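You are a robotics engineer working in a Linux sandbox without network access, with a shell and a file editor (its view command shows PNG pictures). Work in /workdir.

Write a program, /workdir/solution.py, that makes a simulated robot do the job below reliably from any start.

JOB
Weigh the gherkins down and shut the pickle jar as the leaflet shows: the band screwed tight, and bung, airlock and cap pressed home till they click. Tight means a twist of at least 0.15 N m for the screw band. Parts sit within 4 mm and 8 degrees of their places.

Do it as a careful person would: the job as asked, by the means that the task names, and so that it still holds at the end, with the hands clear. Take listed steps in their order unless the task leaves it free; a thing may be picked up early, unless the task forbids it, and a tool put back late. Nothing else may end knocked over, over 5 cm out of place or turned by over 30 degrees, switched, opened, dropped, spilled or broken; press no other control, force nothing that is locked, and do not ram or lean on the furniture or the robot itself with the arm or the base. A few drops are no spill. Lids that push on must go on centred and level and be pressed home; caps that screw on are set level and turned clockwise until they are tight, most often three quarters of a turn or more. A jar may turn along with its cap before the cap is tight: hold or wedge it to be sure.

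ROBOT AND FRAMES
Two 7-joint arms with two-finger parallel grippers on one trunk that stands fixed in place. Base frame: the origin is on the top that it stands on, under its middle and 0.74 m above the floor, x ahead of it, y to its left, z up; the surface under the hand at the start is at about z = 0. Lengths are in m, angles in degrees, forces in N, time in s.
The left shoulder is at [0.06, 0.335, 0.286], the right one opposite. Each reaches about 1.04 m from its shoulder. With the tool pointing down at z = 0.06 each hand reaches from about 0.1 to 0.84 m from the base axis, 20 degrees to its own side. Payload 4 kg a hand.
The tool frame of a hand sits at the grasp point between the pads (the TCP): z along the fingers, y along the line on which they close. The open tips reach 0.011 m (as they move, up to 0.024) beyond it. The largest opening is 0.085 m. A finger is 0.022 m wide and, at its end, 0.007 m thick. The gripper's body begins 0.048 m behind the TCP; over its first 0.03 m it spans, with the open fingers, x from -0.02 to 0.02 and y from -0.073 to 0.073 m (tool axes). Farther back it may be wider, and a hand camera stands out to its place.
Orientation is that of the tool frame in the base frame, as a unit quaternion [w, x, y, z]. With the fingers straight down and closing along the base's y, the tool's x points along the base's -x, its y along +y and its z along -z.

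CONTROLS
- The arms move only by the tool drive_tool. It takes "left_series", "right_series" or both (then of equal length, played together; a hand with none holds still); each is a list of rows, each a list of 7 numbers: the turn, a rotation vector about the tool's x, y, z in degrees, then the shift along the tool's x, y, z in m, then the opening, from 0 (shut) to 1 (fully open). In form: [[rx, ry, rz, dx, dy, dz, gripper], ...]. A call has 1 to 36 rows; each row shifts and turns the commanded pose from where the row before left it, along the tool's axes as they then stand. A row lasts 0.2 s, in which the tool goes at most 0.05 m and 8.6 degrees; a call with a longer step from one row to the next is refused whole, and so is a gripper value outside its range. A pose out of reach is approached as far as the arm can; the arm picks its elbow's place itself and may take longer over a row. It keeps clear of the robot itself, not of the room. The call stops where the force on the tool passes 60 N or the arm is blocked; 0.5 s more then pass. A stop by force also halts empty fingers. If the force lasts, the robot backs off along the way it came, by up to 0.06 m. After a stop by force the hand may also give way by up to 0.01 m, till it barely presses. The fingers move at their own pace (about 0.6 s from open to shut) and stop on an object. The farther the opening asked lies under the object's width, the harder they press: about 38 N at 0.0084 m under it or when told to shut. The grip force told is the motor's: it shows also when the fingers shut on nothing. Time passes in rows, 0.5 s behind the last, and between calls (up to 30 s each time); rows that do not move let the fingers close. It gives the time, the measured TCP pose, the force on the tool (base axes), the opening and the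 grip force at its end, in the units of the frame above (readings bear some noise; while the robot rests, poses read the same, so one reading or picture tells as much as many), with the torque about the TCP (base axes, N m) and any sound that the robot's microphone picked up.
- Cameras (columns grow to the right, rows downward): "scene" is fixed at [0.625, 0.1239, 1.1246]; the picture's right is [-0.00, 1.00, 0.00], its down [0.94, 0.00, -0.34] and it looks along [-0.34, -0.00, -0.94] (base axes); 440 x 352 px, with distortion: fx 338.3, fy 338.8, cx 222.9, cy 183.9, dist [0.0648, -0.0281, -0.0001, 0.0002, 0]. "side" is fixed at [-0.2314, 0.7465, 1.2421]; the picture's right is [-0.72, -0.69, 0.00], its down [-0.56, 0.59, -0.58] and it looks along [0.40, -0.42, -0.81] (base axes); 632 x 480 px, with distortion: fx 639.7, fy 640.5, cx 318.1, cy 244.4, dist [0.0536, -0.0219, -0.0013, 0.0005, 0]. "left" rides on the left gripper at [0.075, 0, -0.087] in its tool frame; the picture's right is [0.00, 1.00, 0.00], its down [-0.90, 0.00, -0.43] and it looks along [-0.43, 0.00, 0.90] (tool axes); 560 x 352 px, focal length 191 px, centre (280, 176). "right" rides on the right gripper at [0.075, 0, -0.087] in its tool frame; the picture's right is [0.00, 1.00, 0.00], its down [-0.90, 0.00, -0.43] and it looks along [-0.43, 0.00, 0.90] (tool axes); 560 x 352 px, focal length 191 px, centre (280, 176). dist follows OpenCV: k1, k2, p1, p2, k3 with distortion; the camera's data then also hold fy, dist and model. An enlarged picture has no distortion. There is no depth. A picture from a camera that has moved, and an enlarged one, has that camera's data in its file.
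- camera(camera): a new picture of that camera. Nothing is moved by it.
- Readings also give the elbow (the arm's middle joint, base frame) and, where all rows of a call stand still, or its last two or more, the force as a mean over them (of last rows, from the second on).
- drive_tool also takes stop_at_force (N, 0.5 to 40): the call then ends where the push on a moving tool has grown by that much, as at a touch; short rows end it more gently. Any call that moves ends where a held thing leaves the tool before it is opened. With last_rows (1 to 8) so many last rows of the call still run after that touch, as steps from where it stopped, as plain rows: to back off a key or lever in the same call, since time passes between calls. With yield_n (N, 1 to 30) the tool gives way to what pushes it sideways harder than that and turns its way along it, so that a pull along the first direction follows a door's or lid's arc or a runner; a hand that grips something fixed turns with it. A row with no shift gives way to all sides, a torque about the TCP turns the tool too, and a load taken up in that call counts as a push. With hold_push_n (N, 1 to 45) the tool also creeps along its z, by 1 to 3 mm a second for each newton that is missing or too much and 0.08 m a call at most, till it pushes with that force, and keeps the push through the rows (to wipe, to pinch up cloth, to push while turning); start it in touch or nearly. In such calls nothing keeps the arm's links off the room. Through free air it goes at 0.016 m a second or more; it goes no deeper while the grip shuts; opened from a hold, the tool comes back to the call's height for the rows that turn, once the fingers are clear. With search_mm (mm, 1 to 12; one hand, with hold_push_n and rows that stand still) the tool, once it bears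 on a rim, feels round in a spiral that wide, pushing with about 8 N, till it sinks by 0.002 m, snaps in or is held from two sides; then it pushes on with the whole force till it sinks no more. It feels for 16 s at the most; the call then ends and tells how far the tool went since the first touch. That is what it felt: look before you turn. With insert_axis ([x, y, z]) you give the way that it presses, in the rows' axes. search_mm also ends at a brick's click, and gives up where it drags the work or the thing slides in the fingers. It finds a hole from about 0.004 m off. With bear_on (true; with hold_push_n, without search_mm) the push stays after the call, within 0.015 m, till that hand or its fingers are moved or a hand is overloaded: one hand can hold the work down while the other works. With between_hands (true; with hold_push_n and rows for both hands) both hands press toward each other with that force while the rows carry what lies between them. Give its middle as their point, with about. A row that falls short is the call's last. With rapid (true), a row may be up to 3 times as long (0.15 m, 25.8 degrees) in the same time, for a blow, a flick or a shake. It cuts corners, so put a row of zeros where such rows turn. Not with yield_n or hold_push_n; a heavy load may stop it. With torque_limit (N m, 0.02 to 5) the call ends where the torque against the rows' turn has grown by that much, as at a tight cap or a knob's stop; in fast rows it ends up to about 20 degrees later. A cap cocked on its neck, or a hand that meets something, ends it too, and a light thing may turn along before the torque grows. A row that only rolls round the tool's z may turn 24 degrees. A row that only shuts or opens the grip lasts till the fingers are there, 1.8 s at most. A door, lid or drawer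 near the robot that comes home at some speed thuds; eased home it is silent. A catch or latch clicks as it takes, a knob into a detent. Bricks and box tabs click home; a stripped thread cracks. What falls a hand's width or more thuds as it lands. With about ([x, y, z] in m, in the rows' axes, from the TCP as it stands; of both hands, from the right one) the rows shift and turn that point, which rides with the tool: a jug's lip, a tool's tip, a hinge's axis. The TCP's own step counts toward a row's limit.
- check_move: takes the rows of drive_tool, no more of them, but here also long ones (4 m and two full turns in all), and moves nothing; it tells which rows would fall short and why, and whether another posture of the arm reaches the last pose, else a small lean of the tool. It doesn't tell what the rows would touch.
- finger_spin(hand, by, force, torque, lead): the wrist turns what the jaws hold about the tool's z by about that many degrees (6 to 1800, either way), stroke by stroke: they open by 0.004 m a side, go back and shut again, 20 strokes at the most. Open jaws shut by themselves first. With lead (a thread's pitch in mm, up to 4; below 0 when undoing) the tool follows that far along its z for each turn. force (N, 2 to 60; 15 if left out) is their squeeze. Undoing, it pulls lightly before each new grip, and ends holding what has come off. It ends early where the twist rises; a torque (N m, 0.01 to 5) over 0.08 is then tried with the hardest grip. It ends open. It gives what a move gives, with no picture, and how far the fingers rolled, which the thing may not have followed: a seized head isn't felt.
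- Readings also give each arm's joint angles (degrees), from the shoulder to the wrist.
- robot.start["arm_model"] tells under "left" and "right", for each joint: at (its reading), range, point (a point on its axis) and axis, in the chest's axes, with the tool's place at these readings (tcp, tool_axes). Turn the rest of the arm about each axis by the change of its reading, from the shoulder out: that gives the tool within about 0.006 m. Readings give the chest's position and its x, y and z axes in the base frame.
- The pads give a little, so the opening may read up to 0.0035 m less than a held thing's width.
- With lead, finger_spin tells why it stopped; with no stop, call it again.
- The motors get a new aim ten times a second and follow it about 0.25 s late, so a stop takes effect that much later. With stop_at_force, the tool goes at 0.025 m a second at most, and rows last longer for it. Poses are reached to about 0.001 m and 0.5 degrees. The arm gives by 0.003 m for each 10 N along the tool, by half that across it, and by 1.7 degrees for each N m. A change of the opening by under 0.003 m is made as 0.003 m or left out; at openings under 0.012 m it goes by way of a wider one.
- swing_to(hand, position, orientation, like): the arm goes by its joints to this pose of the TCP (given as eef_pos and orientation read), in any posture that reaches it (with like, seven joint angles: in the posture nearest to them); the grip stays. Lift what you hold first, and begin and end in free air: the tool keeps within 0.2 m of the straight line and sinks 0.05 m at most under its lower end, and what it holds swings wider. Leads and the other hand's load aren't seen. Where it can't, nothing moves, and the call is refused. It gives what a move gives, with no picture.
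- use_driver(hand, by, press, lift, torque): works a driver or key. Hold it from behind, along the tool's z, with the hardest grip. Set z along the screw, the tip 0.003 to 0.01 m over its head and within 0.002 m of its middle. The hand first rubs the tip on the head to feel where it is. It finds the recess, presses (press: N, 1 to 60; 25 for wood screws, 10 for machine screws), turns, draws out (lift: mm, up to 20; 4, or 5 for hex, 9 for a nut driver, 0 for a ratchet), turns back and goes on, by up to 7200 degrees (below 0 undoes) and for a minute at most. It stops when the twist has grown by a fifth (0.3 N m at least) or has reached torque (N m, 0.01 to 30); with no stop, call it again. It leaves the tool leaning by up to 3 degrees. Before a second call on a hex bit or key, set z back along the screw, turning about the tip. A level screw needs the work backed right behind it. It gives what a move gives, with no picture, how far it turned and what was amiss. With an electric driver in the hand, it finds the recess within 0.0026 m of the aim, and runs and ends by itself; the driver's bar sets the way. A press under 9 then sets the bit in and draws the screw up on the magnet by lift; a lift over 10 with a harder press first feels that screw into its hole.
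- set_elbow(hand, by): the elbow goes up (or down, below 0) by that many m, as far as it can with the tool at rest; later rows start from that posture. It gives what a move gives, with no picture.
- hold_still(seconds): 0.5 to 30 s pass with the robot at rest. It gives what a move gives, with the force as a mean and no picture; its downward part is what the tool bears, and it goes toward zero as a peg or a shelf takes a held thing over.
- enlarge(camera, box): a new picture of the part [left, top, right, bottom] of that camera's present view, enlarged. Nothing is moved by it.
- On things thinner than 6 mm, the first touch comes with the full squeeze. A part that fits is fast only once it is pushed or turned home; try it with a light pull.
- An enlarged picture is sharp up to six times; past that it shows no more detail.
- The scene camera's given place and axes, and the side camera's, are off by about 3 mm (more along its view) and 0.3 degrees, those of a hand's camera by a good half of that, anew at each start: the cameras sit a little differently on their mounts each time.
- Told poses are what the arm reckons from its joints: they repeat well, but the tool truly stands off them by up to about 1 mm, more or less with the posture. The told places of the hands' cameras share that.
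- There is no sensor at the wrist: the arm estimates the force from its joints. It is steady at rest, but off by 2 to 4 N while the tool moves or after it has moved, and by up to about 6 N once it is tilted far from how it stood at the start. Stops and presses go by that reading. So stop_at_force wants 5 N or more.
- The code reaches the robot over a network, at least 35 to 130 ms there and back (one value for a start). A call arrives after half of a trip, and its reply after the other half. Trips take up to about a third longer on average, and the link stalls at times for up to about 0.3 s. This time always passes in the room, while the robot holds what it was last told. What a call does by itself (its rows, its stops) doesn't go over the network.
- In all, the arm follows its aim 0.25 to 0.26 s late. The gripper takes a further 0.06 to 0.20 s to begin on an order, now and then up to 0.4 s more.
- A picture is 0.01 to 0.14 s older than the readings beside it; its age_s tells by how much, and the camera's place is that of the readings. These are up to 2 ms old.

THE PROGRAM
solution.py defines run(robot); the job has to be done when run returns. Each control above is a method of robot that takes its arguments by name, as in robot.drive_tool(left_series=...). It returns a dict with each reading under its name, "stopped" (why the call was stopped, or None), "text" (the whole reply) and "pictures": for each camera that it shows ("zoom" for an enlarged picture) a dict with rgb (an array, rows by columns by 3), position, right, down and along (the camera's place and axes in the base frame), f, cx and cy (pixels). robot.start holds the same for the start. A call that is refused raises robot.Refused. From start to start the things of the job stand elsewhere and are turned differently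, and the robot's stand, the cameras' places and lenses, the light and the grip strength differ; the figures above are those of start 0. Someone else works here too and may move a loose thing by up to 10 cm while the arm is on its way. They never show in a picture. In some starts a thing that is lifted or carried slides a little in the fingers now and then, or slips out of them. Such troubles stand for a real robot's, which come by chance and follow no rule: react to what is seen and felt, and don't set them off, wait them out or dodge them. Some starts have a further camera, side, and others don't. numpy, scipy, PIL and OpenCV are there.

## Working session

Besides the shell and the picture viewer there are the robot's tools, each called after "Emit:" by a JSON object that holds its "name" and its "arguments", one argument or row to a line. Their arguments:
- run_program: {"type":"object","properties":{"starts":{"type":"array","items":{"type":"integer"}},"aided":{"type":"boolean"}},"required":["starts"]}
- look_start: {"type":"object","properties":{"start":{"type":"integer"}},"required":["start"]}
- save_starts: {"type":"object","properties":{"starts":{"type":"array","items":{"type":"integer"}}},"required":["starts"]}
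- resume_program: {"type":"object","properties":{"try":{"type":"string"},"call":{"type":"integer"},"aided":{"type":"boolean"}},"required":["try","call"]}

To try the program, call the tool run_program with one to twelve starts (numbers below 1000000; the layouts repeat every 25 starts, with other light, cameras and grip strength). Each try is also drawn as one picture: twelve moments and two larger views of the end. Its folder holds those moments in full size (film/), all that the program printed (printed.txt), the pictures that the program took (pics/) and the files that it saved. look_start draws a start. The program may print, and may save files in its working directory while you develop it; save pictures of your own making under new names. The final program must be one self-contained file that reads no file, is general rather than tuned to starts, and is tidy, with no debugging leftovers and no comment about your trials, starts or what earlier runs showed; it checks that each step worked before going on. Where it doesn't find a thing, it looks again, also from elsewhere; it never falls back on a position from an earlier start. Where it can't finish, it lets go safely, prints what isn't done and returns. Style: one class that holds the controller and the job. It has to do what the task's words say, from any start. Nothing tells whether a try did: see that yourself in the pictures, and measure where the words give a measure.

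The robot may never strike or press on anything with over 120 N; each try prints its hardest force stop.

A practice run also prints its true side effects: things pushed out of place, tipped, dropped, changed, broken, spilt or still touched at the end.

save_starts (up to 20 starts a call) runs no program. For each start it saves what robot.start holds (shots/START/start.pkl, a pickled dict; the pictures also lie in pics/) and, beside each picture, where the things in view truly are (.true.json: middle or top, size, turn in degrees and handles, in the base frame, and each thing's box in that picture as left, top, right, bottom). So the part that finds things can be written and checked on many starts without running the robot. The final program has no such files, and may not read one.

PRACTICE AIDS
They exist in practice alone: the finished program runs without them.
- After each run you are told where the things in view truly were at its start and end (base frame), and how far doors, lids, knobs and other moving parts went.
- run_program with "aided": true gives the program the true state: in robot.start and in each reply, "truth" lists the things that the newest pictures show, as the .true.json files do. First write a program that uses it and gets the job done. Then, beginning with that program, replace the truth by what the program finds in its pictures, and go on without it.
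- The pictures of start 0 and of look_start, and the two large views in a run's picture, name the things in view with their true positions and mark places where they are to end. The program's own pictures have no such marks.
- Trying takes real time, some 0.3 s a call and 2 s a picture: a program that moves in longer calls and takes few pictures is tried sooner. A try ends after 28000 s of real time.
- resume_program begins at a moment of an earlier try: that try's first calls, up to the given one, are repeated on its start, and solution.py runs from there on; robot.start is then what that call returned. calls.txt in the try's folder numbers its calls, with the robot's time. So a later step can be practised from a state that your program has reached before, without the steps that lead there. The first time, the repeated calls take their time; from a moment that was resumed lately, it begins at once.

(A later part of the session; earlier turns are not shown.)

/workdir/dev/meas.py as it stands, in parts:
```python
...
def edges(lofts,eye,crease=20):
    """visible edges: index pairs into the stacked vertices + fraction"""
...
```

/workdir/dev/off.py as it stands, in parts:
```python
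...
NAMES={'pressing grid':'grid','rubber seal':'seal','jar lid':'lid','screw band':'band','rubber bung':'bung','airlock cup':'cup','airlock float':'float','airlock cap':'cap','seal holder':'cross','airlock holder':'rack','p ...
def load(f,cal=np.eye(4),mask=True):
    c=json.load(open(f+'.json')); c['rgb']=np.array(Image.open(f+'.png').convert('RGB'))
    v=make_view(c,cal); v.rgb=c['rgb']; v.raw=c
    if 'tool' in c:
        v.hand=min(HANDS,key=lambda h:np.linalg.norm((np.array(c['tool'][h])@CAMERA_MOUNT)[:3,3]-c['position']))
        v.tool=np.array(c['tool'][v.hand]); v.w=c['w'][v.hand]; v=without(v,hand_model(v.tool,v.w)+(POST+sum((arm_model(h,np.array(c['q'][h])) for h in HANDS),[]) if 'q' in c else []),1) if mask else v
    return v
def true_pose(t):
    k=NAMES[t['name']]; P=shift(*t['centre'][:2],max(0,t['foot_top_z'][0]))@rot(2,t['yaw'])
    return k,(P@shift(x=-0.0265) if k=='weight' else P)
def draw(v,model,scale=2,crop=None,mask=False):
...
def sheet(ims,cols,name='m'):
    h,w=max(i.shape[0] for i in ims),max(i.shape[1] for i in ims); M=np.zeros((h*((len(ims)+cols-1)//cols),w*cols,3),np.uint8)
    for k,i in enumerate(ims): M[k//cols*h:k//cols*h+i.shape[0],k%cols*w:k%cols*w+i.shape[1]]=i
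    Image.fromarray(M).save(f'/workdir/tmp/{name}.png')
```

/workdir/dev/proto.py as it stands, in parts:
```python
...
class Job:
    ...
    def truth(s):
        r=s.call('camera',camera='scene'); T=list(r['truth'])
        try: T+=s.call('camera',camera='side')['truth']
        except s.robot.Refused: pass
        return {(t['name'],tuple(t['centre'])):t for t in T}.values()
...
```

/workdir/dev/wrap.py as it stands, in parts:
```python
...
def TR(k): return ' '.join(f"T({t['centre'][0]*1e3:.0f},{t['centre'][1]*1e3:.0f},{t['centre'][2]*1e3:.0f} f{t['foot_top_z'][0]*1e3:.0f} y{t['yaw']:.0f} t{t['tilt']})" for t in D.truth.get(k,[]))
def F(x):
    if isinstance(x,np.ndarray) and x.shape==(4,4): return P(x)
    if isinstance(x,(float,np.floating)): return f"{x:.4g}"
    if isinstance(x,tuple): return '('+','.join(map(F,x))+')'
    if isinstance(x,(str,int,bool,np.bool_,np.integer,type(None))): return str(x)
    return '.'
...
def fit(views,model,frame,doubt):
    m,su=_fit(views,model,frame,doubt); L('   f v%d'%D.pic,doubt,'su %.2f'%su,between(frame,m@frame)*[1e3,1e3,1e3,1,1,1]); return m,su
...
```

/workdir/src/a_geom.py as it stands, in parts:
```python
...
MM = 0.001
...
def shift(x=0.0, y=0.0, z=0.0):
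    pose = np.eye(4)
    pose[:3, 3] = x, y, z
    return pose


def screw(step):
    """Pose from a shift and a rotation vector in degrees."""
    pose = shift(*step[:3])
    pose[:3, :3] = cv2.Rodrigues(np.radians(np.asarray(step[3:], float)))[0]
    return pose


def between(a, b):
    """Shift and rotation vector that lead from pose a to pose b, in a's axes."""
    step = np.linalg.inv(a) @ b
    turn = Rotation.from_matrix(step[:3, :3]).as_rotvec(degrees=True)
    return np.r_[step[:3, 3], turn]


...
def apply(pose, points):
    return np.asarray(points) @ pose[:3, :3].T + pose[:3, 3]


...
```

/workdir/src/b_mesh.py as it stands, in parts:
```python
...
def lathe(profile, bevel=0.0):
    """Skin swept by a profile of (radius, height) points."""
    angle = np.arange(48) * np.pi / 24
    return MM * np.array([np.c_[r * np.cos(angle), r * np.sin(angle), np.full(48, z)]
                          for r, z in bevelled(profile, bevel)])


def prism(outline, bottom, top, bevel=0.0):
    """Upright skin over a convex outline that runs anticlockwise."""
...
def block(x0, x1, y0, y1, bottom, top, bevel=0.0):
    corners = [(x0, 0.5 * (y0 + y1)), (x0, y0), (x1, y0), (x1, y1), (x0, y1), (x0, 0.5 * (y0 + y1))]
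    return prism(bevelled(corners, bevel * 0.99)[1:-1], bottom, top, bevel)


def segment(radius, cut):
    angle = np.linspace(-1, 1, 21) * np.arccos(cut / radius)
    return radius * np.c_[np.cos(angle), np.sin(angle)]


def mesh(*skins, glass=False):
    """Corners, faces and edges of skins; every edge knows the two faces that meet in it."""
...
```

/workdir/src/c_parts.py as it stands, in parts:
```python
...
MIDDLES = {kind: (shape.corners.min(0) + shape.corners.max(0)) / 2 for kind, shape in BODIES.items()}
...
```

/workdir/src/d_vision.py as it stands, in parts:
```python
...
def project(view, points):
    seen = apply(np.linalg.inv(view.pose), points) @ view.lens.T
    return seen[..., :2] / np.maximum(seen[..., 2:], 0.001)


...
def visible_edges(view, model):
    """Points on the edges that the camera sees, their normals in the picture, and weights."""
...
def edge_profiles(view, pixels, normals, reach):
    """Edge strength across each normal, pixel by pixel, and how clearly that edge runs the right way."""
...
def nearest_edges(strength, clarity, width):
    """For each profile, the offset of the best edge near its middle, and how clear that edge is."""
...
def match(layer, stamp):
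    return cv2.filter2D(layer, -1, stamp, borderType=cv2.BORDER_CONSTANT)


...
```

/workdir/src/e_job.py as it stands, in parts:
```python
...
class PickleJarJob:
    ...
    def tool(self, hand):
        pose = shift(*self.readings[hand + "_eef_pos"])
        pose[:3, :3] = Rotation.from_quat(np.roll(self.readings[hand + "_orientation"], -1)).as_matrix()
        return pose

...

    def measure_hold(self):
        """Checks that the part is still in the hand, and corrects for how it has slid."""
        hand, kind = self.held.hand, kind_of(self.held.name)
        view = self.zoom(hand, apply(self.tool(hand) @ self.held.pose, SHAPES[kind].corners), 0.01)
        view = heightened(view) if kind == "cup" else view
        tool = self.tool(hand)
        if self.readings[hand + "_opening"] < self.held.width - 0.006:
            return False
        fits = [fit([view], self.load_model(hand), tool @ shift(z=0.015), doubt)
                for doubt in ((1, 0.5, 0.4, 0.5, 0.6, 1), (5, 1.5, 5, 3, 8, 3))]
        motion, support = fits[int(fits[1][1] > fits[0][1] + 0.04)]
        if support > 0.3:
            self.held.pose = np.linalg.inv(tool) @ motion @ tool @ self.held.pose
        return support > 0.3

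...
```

View /workdir/tmp/m.png

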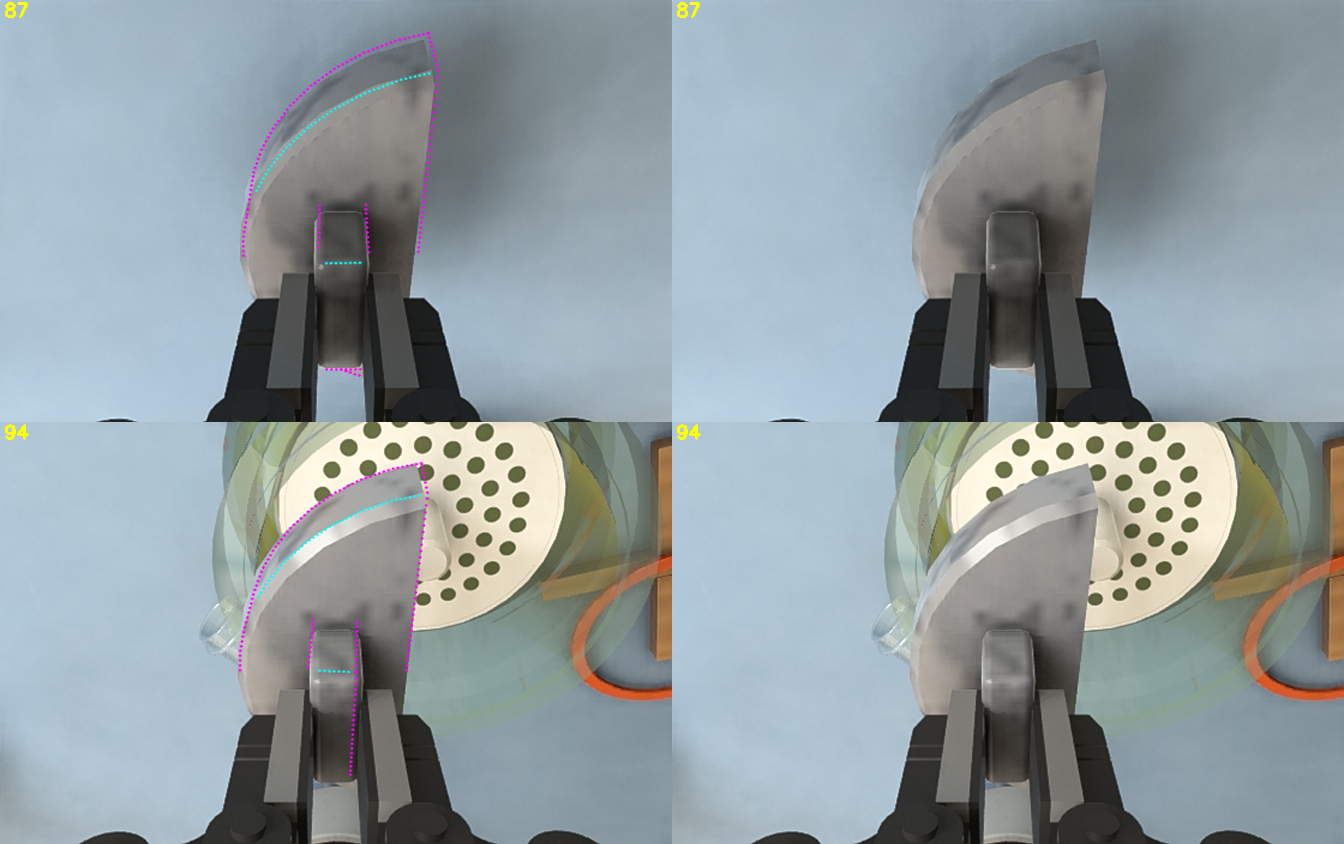

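```bash
cd /workdir && cat dev/ba.py; ls runs/020_start1 | grep near | head -40
```

```text
exec(open('/workdir/dev/off.py').read())
import sys,pickle
def pads(half,s,thick,w,tip,length,c):
    o=[(-w,tip-length),(w,tip-length),(w,tip-c),(w-0.3*c,tip-0.3*c),(w-c,tip),(c-w,tip),(0.3*c-w,tip-0.3*c),(-w,tip-c)]
    return mesh(*[apply(rot(2,a)@rot(0,90),prism(o,half+p,half+q)) for a in(0,180) for p,q in((0,s),(s,thick))])
PAR={
'pads':(pads,dict(half=42.7,s=1.6,thick=7.5,w=11,tip=11,length=37,c=3)),
'jar':(lambda R,zc,zt,r,zl,ri,rb,zb:mesh(lathe([(R,zc),(R,zt),(r,zt),(r,zl),(ri,zl),(ri,zc)]),lathe([(0,zb-.1),(rb,zb-.1),(rb,zb),(0,zb)]),glass=True),dict(R=61,zc=158,zt=172,r=52,zl=175,ri=48.7,rb=47.5,zb=126)),
'grid':(lambda R,h,r,H,b:mesh(lathe([(0,0),(R,0),(R,h),(r,h),(r,H),(0,H)],b)),dict(R=47,h=4,r=7,H=36,b=.7)),
'weight':(lambda R,cut,h,x0,x1,y,H,b:mesh(prism(segment(R,cut),0,h),block(x0,x1,-y,y,h-1,H,b)),dict(R=45,cut=8,h=16,x0=19,x1=29,y=16,H=32,b=1)),
'seal':(lambda R,r,h,b:mesh(lathe([(56,0),(R,0),(R,h),(r,h),(r,0),(56,0)],b)),dict(R=61,r=52.5,h=4.5,b=.5)),
'lid':(lambda r,rp,z0,z1,R,rb,H,b:mesh(lathe([(r,5),(r,0),(rp,0),(rp,z0),(R,z0),(R,z1),(rb,z1),(rb,H),(r,H),(r,5)],b)),dict(r=8.3,rp=47,z0=9,z1=13,R=61,rb=17,H=25,b=.8)),
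'band':(lambda ri,R,h,r,h0,x0,x1,y,H,b,bl:mesh(lathe([(ri,10),(ri,0),(R,0),(R,h),(r,h),(r,h0),(ri,h0),(ri,10)],b),block(x0,x1,-y,y,h,H,bl),block(-x1,-x0,-y,y,h,H,bl)),dict(ri=62,R=66,h=26,r=52,h0=23,x0=50,x1=74,y=6,H=46,b=.7,bl=1)),
'bung':(lambda r,r0,r1,z1,z2,R,H,b:mesh(lathe([(r,10),(r,0),(r0,0),(r1,z1),(r1,z2),(R,z2),(R,H),(r,H),(r,10)],b)),dict(r=4.5,r0=6.8,r1=8,z1=4,z2=12,R=14,H=22,b=.7)),
'float':(lambda R,h,r,H,b:mesh(lathe([(0,0),(R,0),(R,h),(r,h),(r,H),(0,H)],b)),dict(R=10.5,h=30,r=6,H=44,b=.7)),
'cap':(lambda R,H,b:mesh(lathe([(0,20),(18.5,20),(18.5,0),(R,0),(R,H),(0,H)],b)),dict(R=21,H=23,b=.7)),
'cup':(lambda r,z0,R,z1,Rf,z2,H,ri,rp,zp:mesh(lathe([(0,0),(r,0),(r,z0),(R,z0),(R,z1),(Rf,z1),(Rf,z2),(R,z2),(R,H),(ri,H),(ri,18),(rp,18),(rp,zp),(0,zp)])),dict(r=4.3,z0=16,R=17.1,z1=50,Rf=20.4,z2=52,H=62,ri=15.5,rp=4.3,zp=44)),
}
obs=[]
for d in sorted(glob.glob('runs/020_start*')):
    T=list(map(true_pose,json.load(open(d+'/truth.json'))))
    for f in sorted(glob.glob(d+'/near_*.png')+glob.glob(d+'/pads*.png')):
        name=os.path.basename(f)[:-4].replace('near_',''); k=name.rstrip('12').split('_')[0]
        if k not in PAR: continue
        v=load(f[:-4],mask=k!='pads')
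        P=v.tool if k=='pads' else [P for kk,P in T if kk==k][int(name[-1])-1 if k=='weight' else 0]
        if k=='cup': v=heightened(v); P=spot([v],k,RESTS[k][0],P[:2,3],(0.06,0.06),0.001)[0][1]
        obs.append(dict(k=k,v=v,P=P,cam=(d,v.hand),f=f))
T=[true_pose(t) for f in glob.glob('shots/0/pics/*.true.json') for t in json.load(open(f))['things']]
for f in sorted(glob.glob('runs/005_start0/*_?.png')+glob.glob('runs/007_start0/j?.png')):
    k=NAMES.get(os.path.basename(f)[:-6].replace('_',' '),'jar')
    if k not in PAR: continue
    v=load(f[:-4]); c=[P for kk,P in T if kk==k]; P=min(c,key=lambda P:np.linalg.norm(project(v,P[:3,3])-[280,176]))
    v=without(v,hand_model(v.pose@np.linalg.inv(CAMERA_MOUNT),0.085))
    if k=='cup': v=heightened(v); P=shift(*P[:2,3])@rot(2,157.5)@RESTS[k][0][0]
    obs.append(dict(k=k,v=v,P=P,cam=('0',f),f=f))
val={k:dict(p) for k,(f,p) in PAR.items()}
good=[]
for o in obs:
    k=o['k']; S=PAR[k][0](**val[k]); M,su=fit([o['v']],[(S,o['P'])],shift(*apply(o['P'],[0,0,.031])) if k=='cup' else o['P'],(4,4,2,1,1,8) if k=='cup' else (2,2,2,.2,.2,.2) if k=='pads' else (4,4,2,*((4,4) if k=='seal' else (.3,.3)),3))
    o['Q']=M@o['P']; e=between(o['P'],o['Q'])
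    if k=='cup': print(o['f'],round(su,2),e*[1e3,1e3,1e3,1,1,1])
    if su>0.45 and np.linalg.norm(e[:2])<0.007+(k=='cup'): good.append(o)
obs=good; cams=sorted({o['cam'] for o in obs}); keys=[(k,n) for k in val for n in val[k]]
print(len(obs),len(cams))
C={c:np.zeros(6) for c in cams}; U=np.array([1e-3]*3+[1]*3)
def dense(S):
    t=np.linspace(0,1,40)[:,None,None]; return (S.corners[S.edges[:,0]]*(1-t)+S.corners[S.edges[:,1]]*t).reshape(-1,3)
for it in range(8):
    N=len(keys)+6*len(cams)+6*len(obs); A=np.zeros((N,N)); b=np.zeros(N); rms={}
    SH={k:PAR[k][0](**val[k]) for k in val}; D={k:dense(SH[k]) for k in val}; TR={k:cKDTree(D[k]) for k in val}
    DP={(k,n):(dense(PAR[k][0](**{**val[k],n:val[k][n]+0.01}))-D[k])/0.01 for k,n in keys}
    for i,o in enumerate(obs):
        k,v,Q=o['k'],o['v'],o['Q']; ci=len(keys)+6*cams.index(o['cam']); oi=len(keys)+6*len(cams)+6*i
        pts,nr,w=visible_edges(v,[(SH[k],Q)]); px=project(v,pts); off,cl=nearest_edges(*edge_profiles(v,px,nr,6),2.5 if it<3 else 1.5)
        loc=apply(np.linalg.inv(Q),pts); idx=TR[k].query(loc)[1]; ki=[j for j,x in enumerate(keys) if x[0]==k]
        J=[((project(v,apply(Q,loc+0.01*DP[keys[j]][idx]))-px)*nr).sum(1)/0.01 for j in ki]+[((project(v,apply(Q@screw(0.01*u*U),loc))-px)*nr).sum(1)/0.01 for u in np.eye(6)]
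        J=np.array(J).T; tw=0.2*w*cl/(1+(off/(1.5 if it<3 else 0.7))**2); ii=ki+list(range(oi,oi+6))
        A[np.ix_(ii,ii)]+=J.T@(tw[:,None]*J); b[ii]+=J.T@(tw*off); rms.setdefault(k,[]).append((np.abs(off)<0.7)@(w*cl)/(w@cl))
        res=lambda c,q:between(o['P'],v.pose@screw(c*U)@np.linalg.inv(v.pose)@Q@screw(q*U))/U
        r0=res(C[o['cam']],np.zeros(6)); o['r']=r0
        J=np.array([(res(C[o['cam']]+0.01*u,np.zeros(6))-r0)/0.01 for u in np.eye(6)]+[(res(C[o['cam']],0.01*u)-r0)/0.01 for u in np.eye(6)]).T
        sg=np.array([.03,.03,.03,.02,.02,.02] if k=='pads' else [.5,20,20,20,2,1] if k=='cup' else [2,2,20,10,10,10] if k=='seal' and abs(r0[2])>2.5 else [.7,.7,.5,.1,.1,1]); ii=list(range(ci,ci+6))+list(range(oi,oi+6))
        tw=1/sg**2/(1+(r0/sg/3)**2 if it>1 and k!='pads' else 1); A[np.ix_(ii,ii)]+=J.T@(tw[:,None]*J); b[ii]-=J.T@(tw*r0)
    for j,(k,n) in enumerate(keys):
        s=0.3 if n in('H','b','bl') else 1.0; A[j,j]+=1/s**2; b[j]-=(val[k][n]-PAR[k][1][n])/s**2
    for j,c in enumerate(cams):
        ii=np.arange(6)+len(keys)+6*j; s=np.array([1.3]*3+[.15]*3); A[ii,ii]+=1/s**2; b[ii]-=C[c]/s**2
    x=np.linalg.solve(A,b)
    for j,(k,n) in enumerate(keys): val[k][n]=max(0.05,val[k][n]+x[j])
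    for j,c in enumerate(cams): C[c]=C[c]+x[len(keys)+6*j:][:6]
    for i,o in enumerate(obs): o['Q']=o['Q']@screw(x[len(keys)+6*len(cams)+6*i:][:6]*U)
sd=np.sqrt(np.diag(np.linalg.inv(A)))
for k in val: print(k,len(rms[k]),'%.2f'%np.mean(rms[k]),' '.join(f"{n}={val[k][n]:.2f}±{sd[keys.index((k,n))]:.2f}" for n in val[k]),'res',np.sqrt(np.mean([o['r'][:3]**2 for o in obs if o['k']==k],0)))
c=np.array([C[c] for c in cams if c[0]!='0']); print(c.mean(0),c.std(0))
pickle.dump((val,C,[(o['k'],o['f'],o['Q']) for o in obs]),open('tmp/ba.pkl','wb'))

sheet([draw(SimpleNamespace(**{**vars(o['v']),'rgb':np.clip(110+(o['v'].rgb-np.median(o['v'].rgb,axis=(0,1)))*3,0,255).astype(np.uint8)}),[(SH['cup'],o['Q'])],scale=1.2,crop=(380,380)) for o in obs if o['k']=='cup'],4); print([(round(lean(o['Q']),1),round(apply(o['Q'],[0,0,.031])[2]*1e3,1)) for o in obs if o['k']=='cup'])near_band.json
near_band.png
near_bung.json
near_bung.png
near_cap.json
near_cap.png
near_cup.json
near_cup.png
near_float.json
near_float.png
near_grid.json
near_grid.png
near_jar.json
near_jar.png
near_lid.json
near_lid.png
near_seal.json
near_seal.png
near_weight1.json
near_weight1.png
near_weight2.json
near_weight2.png
```

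```bash
cd /workdir && cat > dev/ba2.py <<'E'
# refine one kind's dimensions on run pictures: ba2.py kind rundirs...
exec(open('/workdir/dev/off.py').read())
import sys,re
def wt(R,cut,h1,h2,c,x0,x1,y,H,b):
    s=prism(segment(R,cut),0,h2); mid=np.c_[segment(R,cut),np.full(21,h1)]*MM; top=np.c_[segment(R-c,cut),np.full(21,h2)]*MM
    return mesh(np.array([s[0],s[1],mid,top,s[3]]),block(x0,x1,-y,y,h2,H,b))
PAR={'weight':(wt,dict(R=45,cut=8,h1=14,h2=16,c=2,x0=19,x1=29,y=16,H=32,b=1)),
'bung':(lambda r,r0,r1,z1,z2,R,H,rc,zc:mesh(lathe([(r,10),(r,0),(r0,0),(r1,z1),(r1,z2),(R,z2),(R,H),(rc,H),(r,zc),(r,10)])),dict(r=4.7,r0=6.7,r1=8,z1=4,z2=13,R=14,H=22,rc=6,zc=20.3)),
'lid':(lambda r,rp,z0,z1,R,rb,H,b,rc,zc:mesh(lathe([(r,5),(r,0),(rp,0),(rp,z0),(R,z0),(R,z1),(rb,z1),(rb,H),(rc,H),(r,zc),(r,5)],b)),dict(r=8.2,rp=47,z0=9.2,z1=13.3,R=60.6,rb=16.8,H=25,b=.25,rc=9.7,zc=23)),
'grid':(lambda R,h,r,H,b:mesh(lathe([(0,0),(R,0),(R,h),(r,h),(r,H),(0,H)],b)),dict(R=47.15,h=4.3,r=7,H=36,b=1)),
'float':(lambda R,h,r,H,b:mesh(lathe([(0,0),(R,0),(R,h),(r,h),(r,H),(0,H)],b)),dict(R=10.5,h=29,r=6,H=44,b=.85)),
'cap':(lambda R,H,b:mesh(lathe([(0,20),(18.5,20),(18.5,0),(R,0),(R,H),(0,H)],b)),dict(R=20.7,H=22.4,b=.55)),
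'band':(lambda ri,R,h,r,h0,x0,x1,y,H,b,bl:mesh(lathe([(ri,10),(ri,0),(R,0),(R,h),(r,h),(r,h0),(ri,h0),(ri,10)],b),block(x0,x1,-y,y,h,H,bl),block(-x1,-x0,-y,y,h,H,bl)),dict(ri=63,R=65.75,h=26,r=51.8,h0=23,x0=50,x1=73.4,y=5.8,H=46,b=.8,bl=1.1)),
}
k=sys.argv[1]; F,val=PAR[k]; v0=dict(val); val=dict(val); obs=[]
for d in sys.argv[2:]:
    for l in open(d+'/log.txt'):
        m=re.match(r'\s*(\d+)\s+= (measure_hold|measure|inspect) .*?(%s)'%k,l)
        if not m or not os.path.exists(f'{d}/v{m[1]}.json'): continue
        c=json.load(open(f'{d}/v{m[1]}.json')); v=load(f'{d}/v{m[1]}',np.array(c['cal']))
        if k=='bung' and m[2]=='measure_hold' and v.w<0.027: continue
        ts=[t for t in c['truth'] if NAMES[t['name']]==k and t['tilt']<=1]
        if not ts: continue
        P=min((true_pose(t)[1] for t in ts),key=lambda P:np.linalg.norm(apply(P,MIDDLES[k])-v.tool[:3,3]))
        if np.linalg.norm(apply(P,MIDDLES[k])-v.tool[:3,3])>(0.07 if m[2]=='measure_hold' else 0.2): continue
        obs.append(SimpleNamespace(v=v,P=P,how=m[2],f=f'{d[-10:]}/{m[1]}'))
for f in sorted(glob.glob(f'runs/020_start*/near_{k}*.png')):
    T=[P for kk,P in map(true_pose,json.load(open(os.path.dirname(f)+'/truth.json'))) if kk==k]; v=load(f[:-4])
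    obs.append(SimpleNamespace(v=v,P=T[int(f[-5])-1 if k=='weight' else 0],how='near',f=f[5:]))
S=F(**val)
for o in obs:
    M,o.su0=fit([o.v],[(S,o.P)],shift(*apply(o.P,MIDDLES[k])),(2,2,1,.4,.4,2*(k in('weight','band')))); o.Q=M@o.P
obs=[o for o in obs if o.su0>0.45]; keys=list(val); U=np.array([1e-3]*3+[1]*3)
def dense(S):
    t=np.linspace(0,1,40)[:,None,None]; return (S.corners[S.edges[:,0]]*(1-t)+S.corners[S.edges[:,1]]*t).reshape(-1,3)
for it in range(10):
    N=len(keys)+6*len(obs); A=np.zeros((N,N)); b=np.zeros(N); S=F(**val); Dn=dense(S); TR=cKDTree(Dn)
    DP=[(dense(F(**{**val,n:val[n]+0.01}))-Dn)/0.01 for n in keys]
    for i,o in enumerate(obs):
        v,Q=o.v,o.Q; oi=list(range(len(keys)+6*i,len(keys)+6*i+6))
        pts,nr,w=visible_edges(v,[(S,Q)]); px=project(v,pts); off,cl=nearest_edges(*edge_profiles(v,px,nr,7),3 if it<4 else 1.5)
        loc=apply(np.linalg.inv(Q),pts); idx=TR.query(loc)[1]
        J=np.array([((project(v,apply(Q,loc+0.01*d[idx]))-px)*nr).sum(1)/0.01 for d in DP]+[((project(v,apply(Q@screw(0.01*u*U),loc))-px)*nr).sum(1)/0.01 for u in np.eye(6)]).T
        tw=0.2*w*cl/(1+(off/(2 if it<4 else 0.8))**2); ii=list(range(len(keys)))+oi
        A[np.ix_(ii,ii)]+=J.T@(tw[:,None]*J); b[ii]+=J.T@(tw*off); o.su=((cl>0.15)&(abs(off)<1.5))@w/w.sum()
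        o.r=between(o.P,Q)/U; sg=np.array([1.5,1.5,1.5 if o.how=='near' else .6,.3,.3,1]); A[oi,oi]+=1/sg**2; b[oi]-=o.r/sg**2
    for j,n in enumerate(keys):
        s=0.3 if n=='H' else .7; A[j,j]+=1/s**2; b[j]-=(val[n]-v0[n])/s**2
    x=np.linalg.solve(A,b)
    for j,n in enumerate(keys): val[n]=max(0.05,val[n]+x[j])
    for i,o in enumerate(obs): o.Q=o.Q@screw(x[len(keys)+6*i:][:6]*U)
sd=np.sqrt(np.diag(np.linalg.inv(A))); print(k,' '.join(f"{n}={val[n]:.2f}±{sd[j]:.2f}" for j,n in enumerate(keys)))
for how in('near','measure','measure_hold','inspect'):
    oo=[o for o in obs if o.how==how]
    if oo: print(how,len(oo),'su %.2f->%.2f'%(np.mean([o.su0 for o in oo]),np.mean([o.su for o in oo])),np.mean([o.r for o in oo],0),np.std([o.r for o in oo],0))
sheet([draw(o.v,[(F(**val),o.Q)],1.3,(440,400)) for o in (obs[:3]+obs[4:7])],3)
E
python3 dev/ba2.py bung runs/021_start0 runs/021_start1; python3 dev/ba2.py lid runs/021_start0 runs/021_start1;  python3 dev/ba2.py band runs/021_start0 runs/021_start1; python3 dev/ba2.py weight runs/021_start0 runs/021_start1
```

```text
bung r=4.88±0.03 r0=6.64±0.34 r1=8.02±0.69 z1=3.99±0.70 z2=13.13±0.23 R=13.93±0.03 H=21.49±0.20 rc=6.00±0.70 zc=21.18±0.21
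near 7 su 0.96->0.98 [-0.08 -0.37 -0.03  0.   -0.    0.  ] [0.93 0.93 0.93 0.01 0.02 0.  ]
measure 8 su 0.86->0.96 [ 0.73 -0.51  0.06  0.01 -0.05  0.01] [0.25 0.32 0.13 0.01 0.02 0.01]
measure_hold 1 su 0.75->0.92 [-0.7  -0.28  0.09 -0.02 -0.16 -0.01] [0. 0. 0. 0. 0. 0.]
inspect 7 su 0.94->0.95 [ 0.76 -0.22 -0.09 -0.    0.    0.  ] [0.14 0.35 0.02 0.01 0.   0.  ]
band ri=64.07±0.19 R=65.82±0.14 h=26.10±0.28 r=51.96±0.12 h0=22.33±0.30 x0=49.97±0.13 x1=73.60±0.22 y=5.87±0.06 H=46.05±0.23 b=0.69±0.07 bl=1.29±0.11
near 5 su 0.89->0.89 [-0.99 -0.39  0.71 -0.   -0.01  0.03] [1.1  1.11 1.46 0.03 0.05 0.08]
measure 2 su 0.87->0.87 [ 1.02 -0.07  0.03 -0.06 -0.11  0.05] [0.06 0.15 0.42 0.06 0.11 0.1 ]
measure_hold 3 su 0.91->0.90 [ 0.6   0.3   0.11  0.03  0.01 -0.28] [0.2  0.34 0.3  0.02 0.03 0.67]
inspect 7 su 0.88->0.90 [ 0.08 -0.13 -0.15  0.06 -0.02 -0.  ] [0.83 0.32 0.36 0.05 0.05 0.18]
weight R=45.25±0.10 cut=8.07±0.10 h1=13.36±0.22 h2=15.79±0.19 c=1.85±0.07 x0=19.26±0.12 x1=28.40±0.12 y=15.51±0.08 H=31.33±0.17 b=0.26±0.08
near 14 su 0.72->0.80 [ 0.22 -0.13  0.45 -0.    0.01 -0.08] [1.51 1.37 0.88 0.04 0.07 0.3 ]
measure 4 su 0.74->0.74 [-0.02  0.24  0.02  0.03 -0.    0.13] [0.36 0.38 0.07 0.03 0.01 0.11]
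measure_hold 5 su 0.67->0.72 [-0.18  0.22 -0.33  0.01  0.06 -0.06] [0.26 0.79 0.08 0.04 0.03 0.21]
inspect 4 su 0.73->0.75 [-0.08  0.39  0.02  0.    0.   -0.06] [0.33 1.08 0.09 0.01 0.02 0.11]Traceback (most recent call last):
  File "/workdir/dev/ba2.py", line 38, in <module>
    DP=[(dense(F(**{**val,n:val[n]+0.01}))-Dn)/0.01 for n in keys]
         ~~~~~~~~~~~~~~~~~~~~~~~~~~~~~~~~~^~~
ValueError: operands could not be broadcast together with shapes (59520,3) (55680,3) 
```

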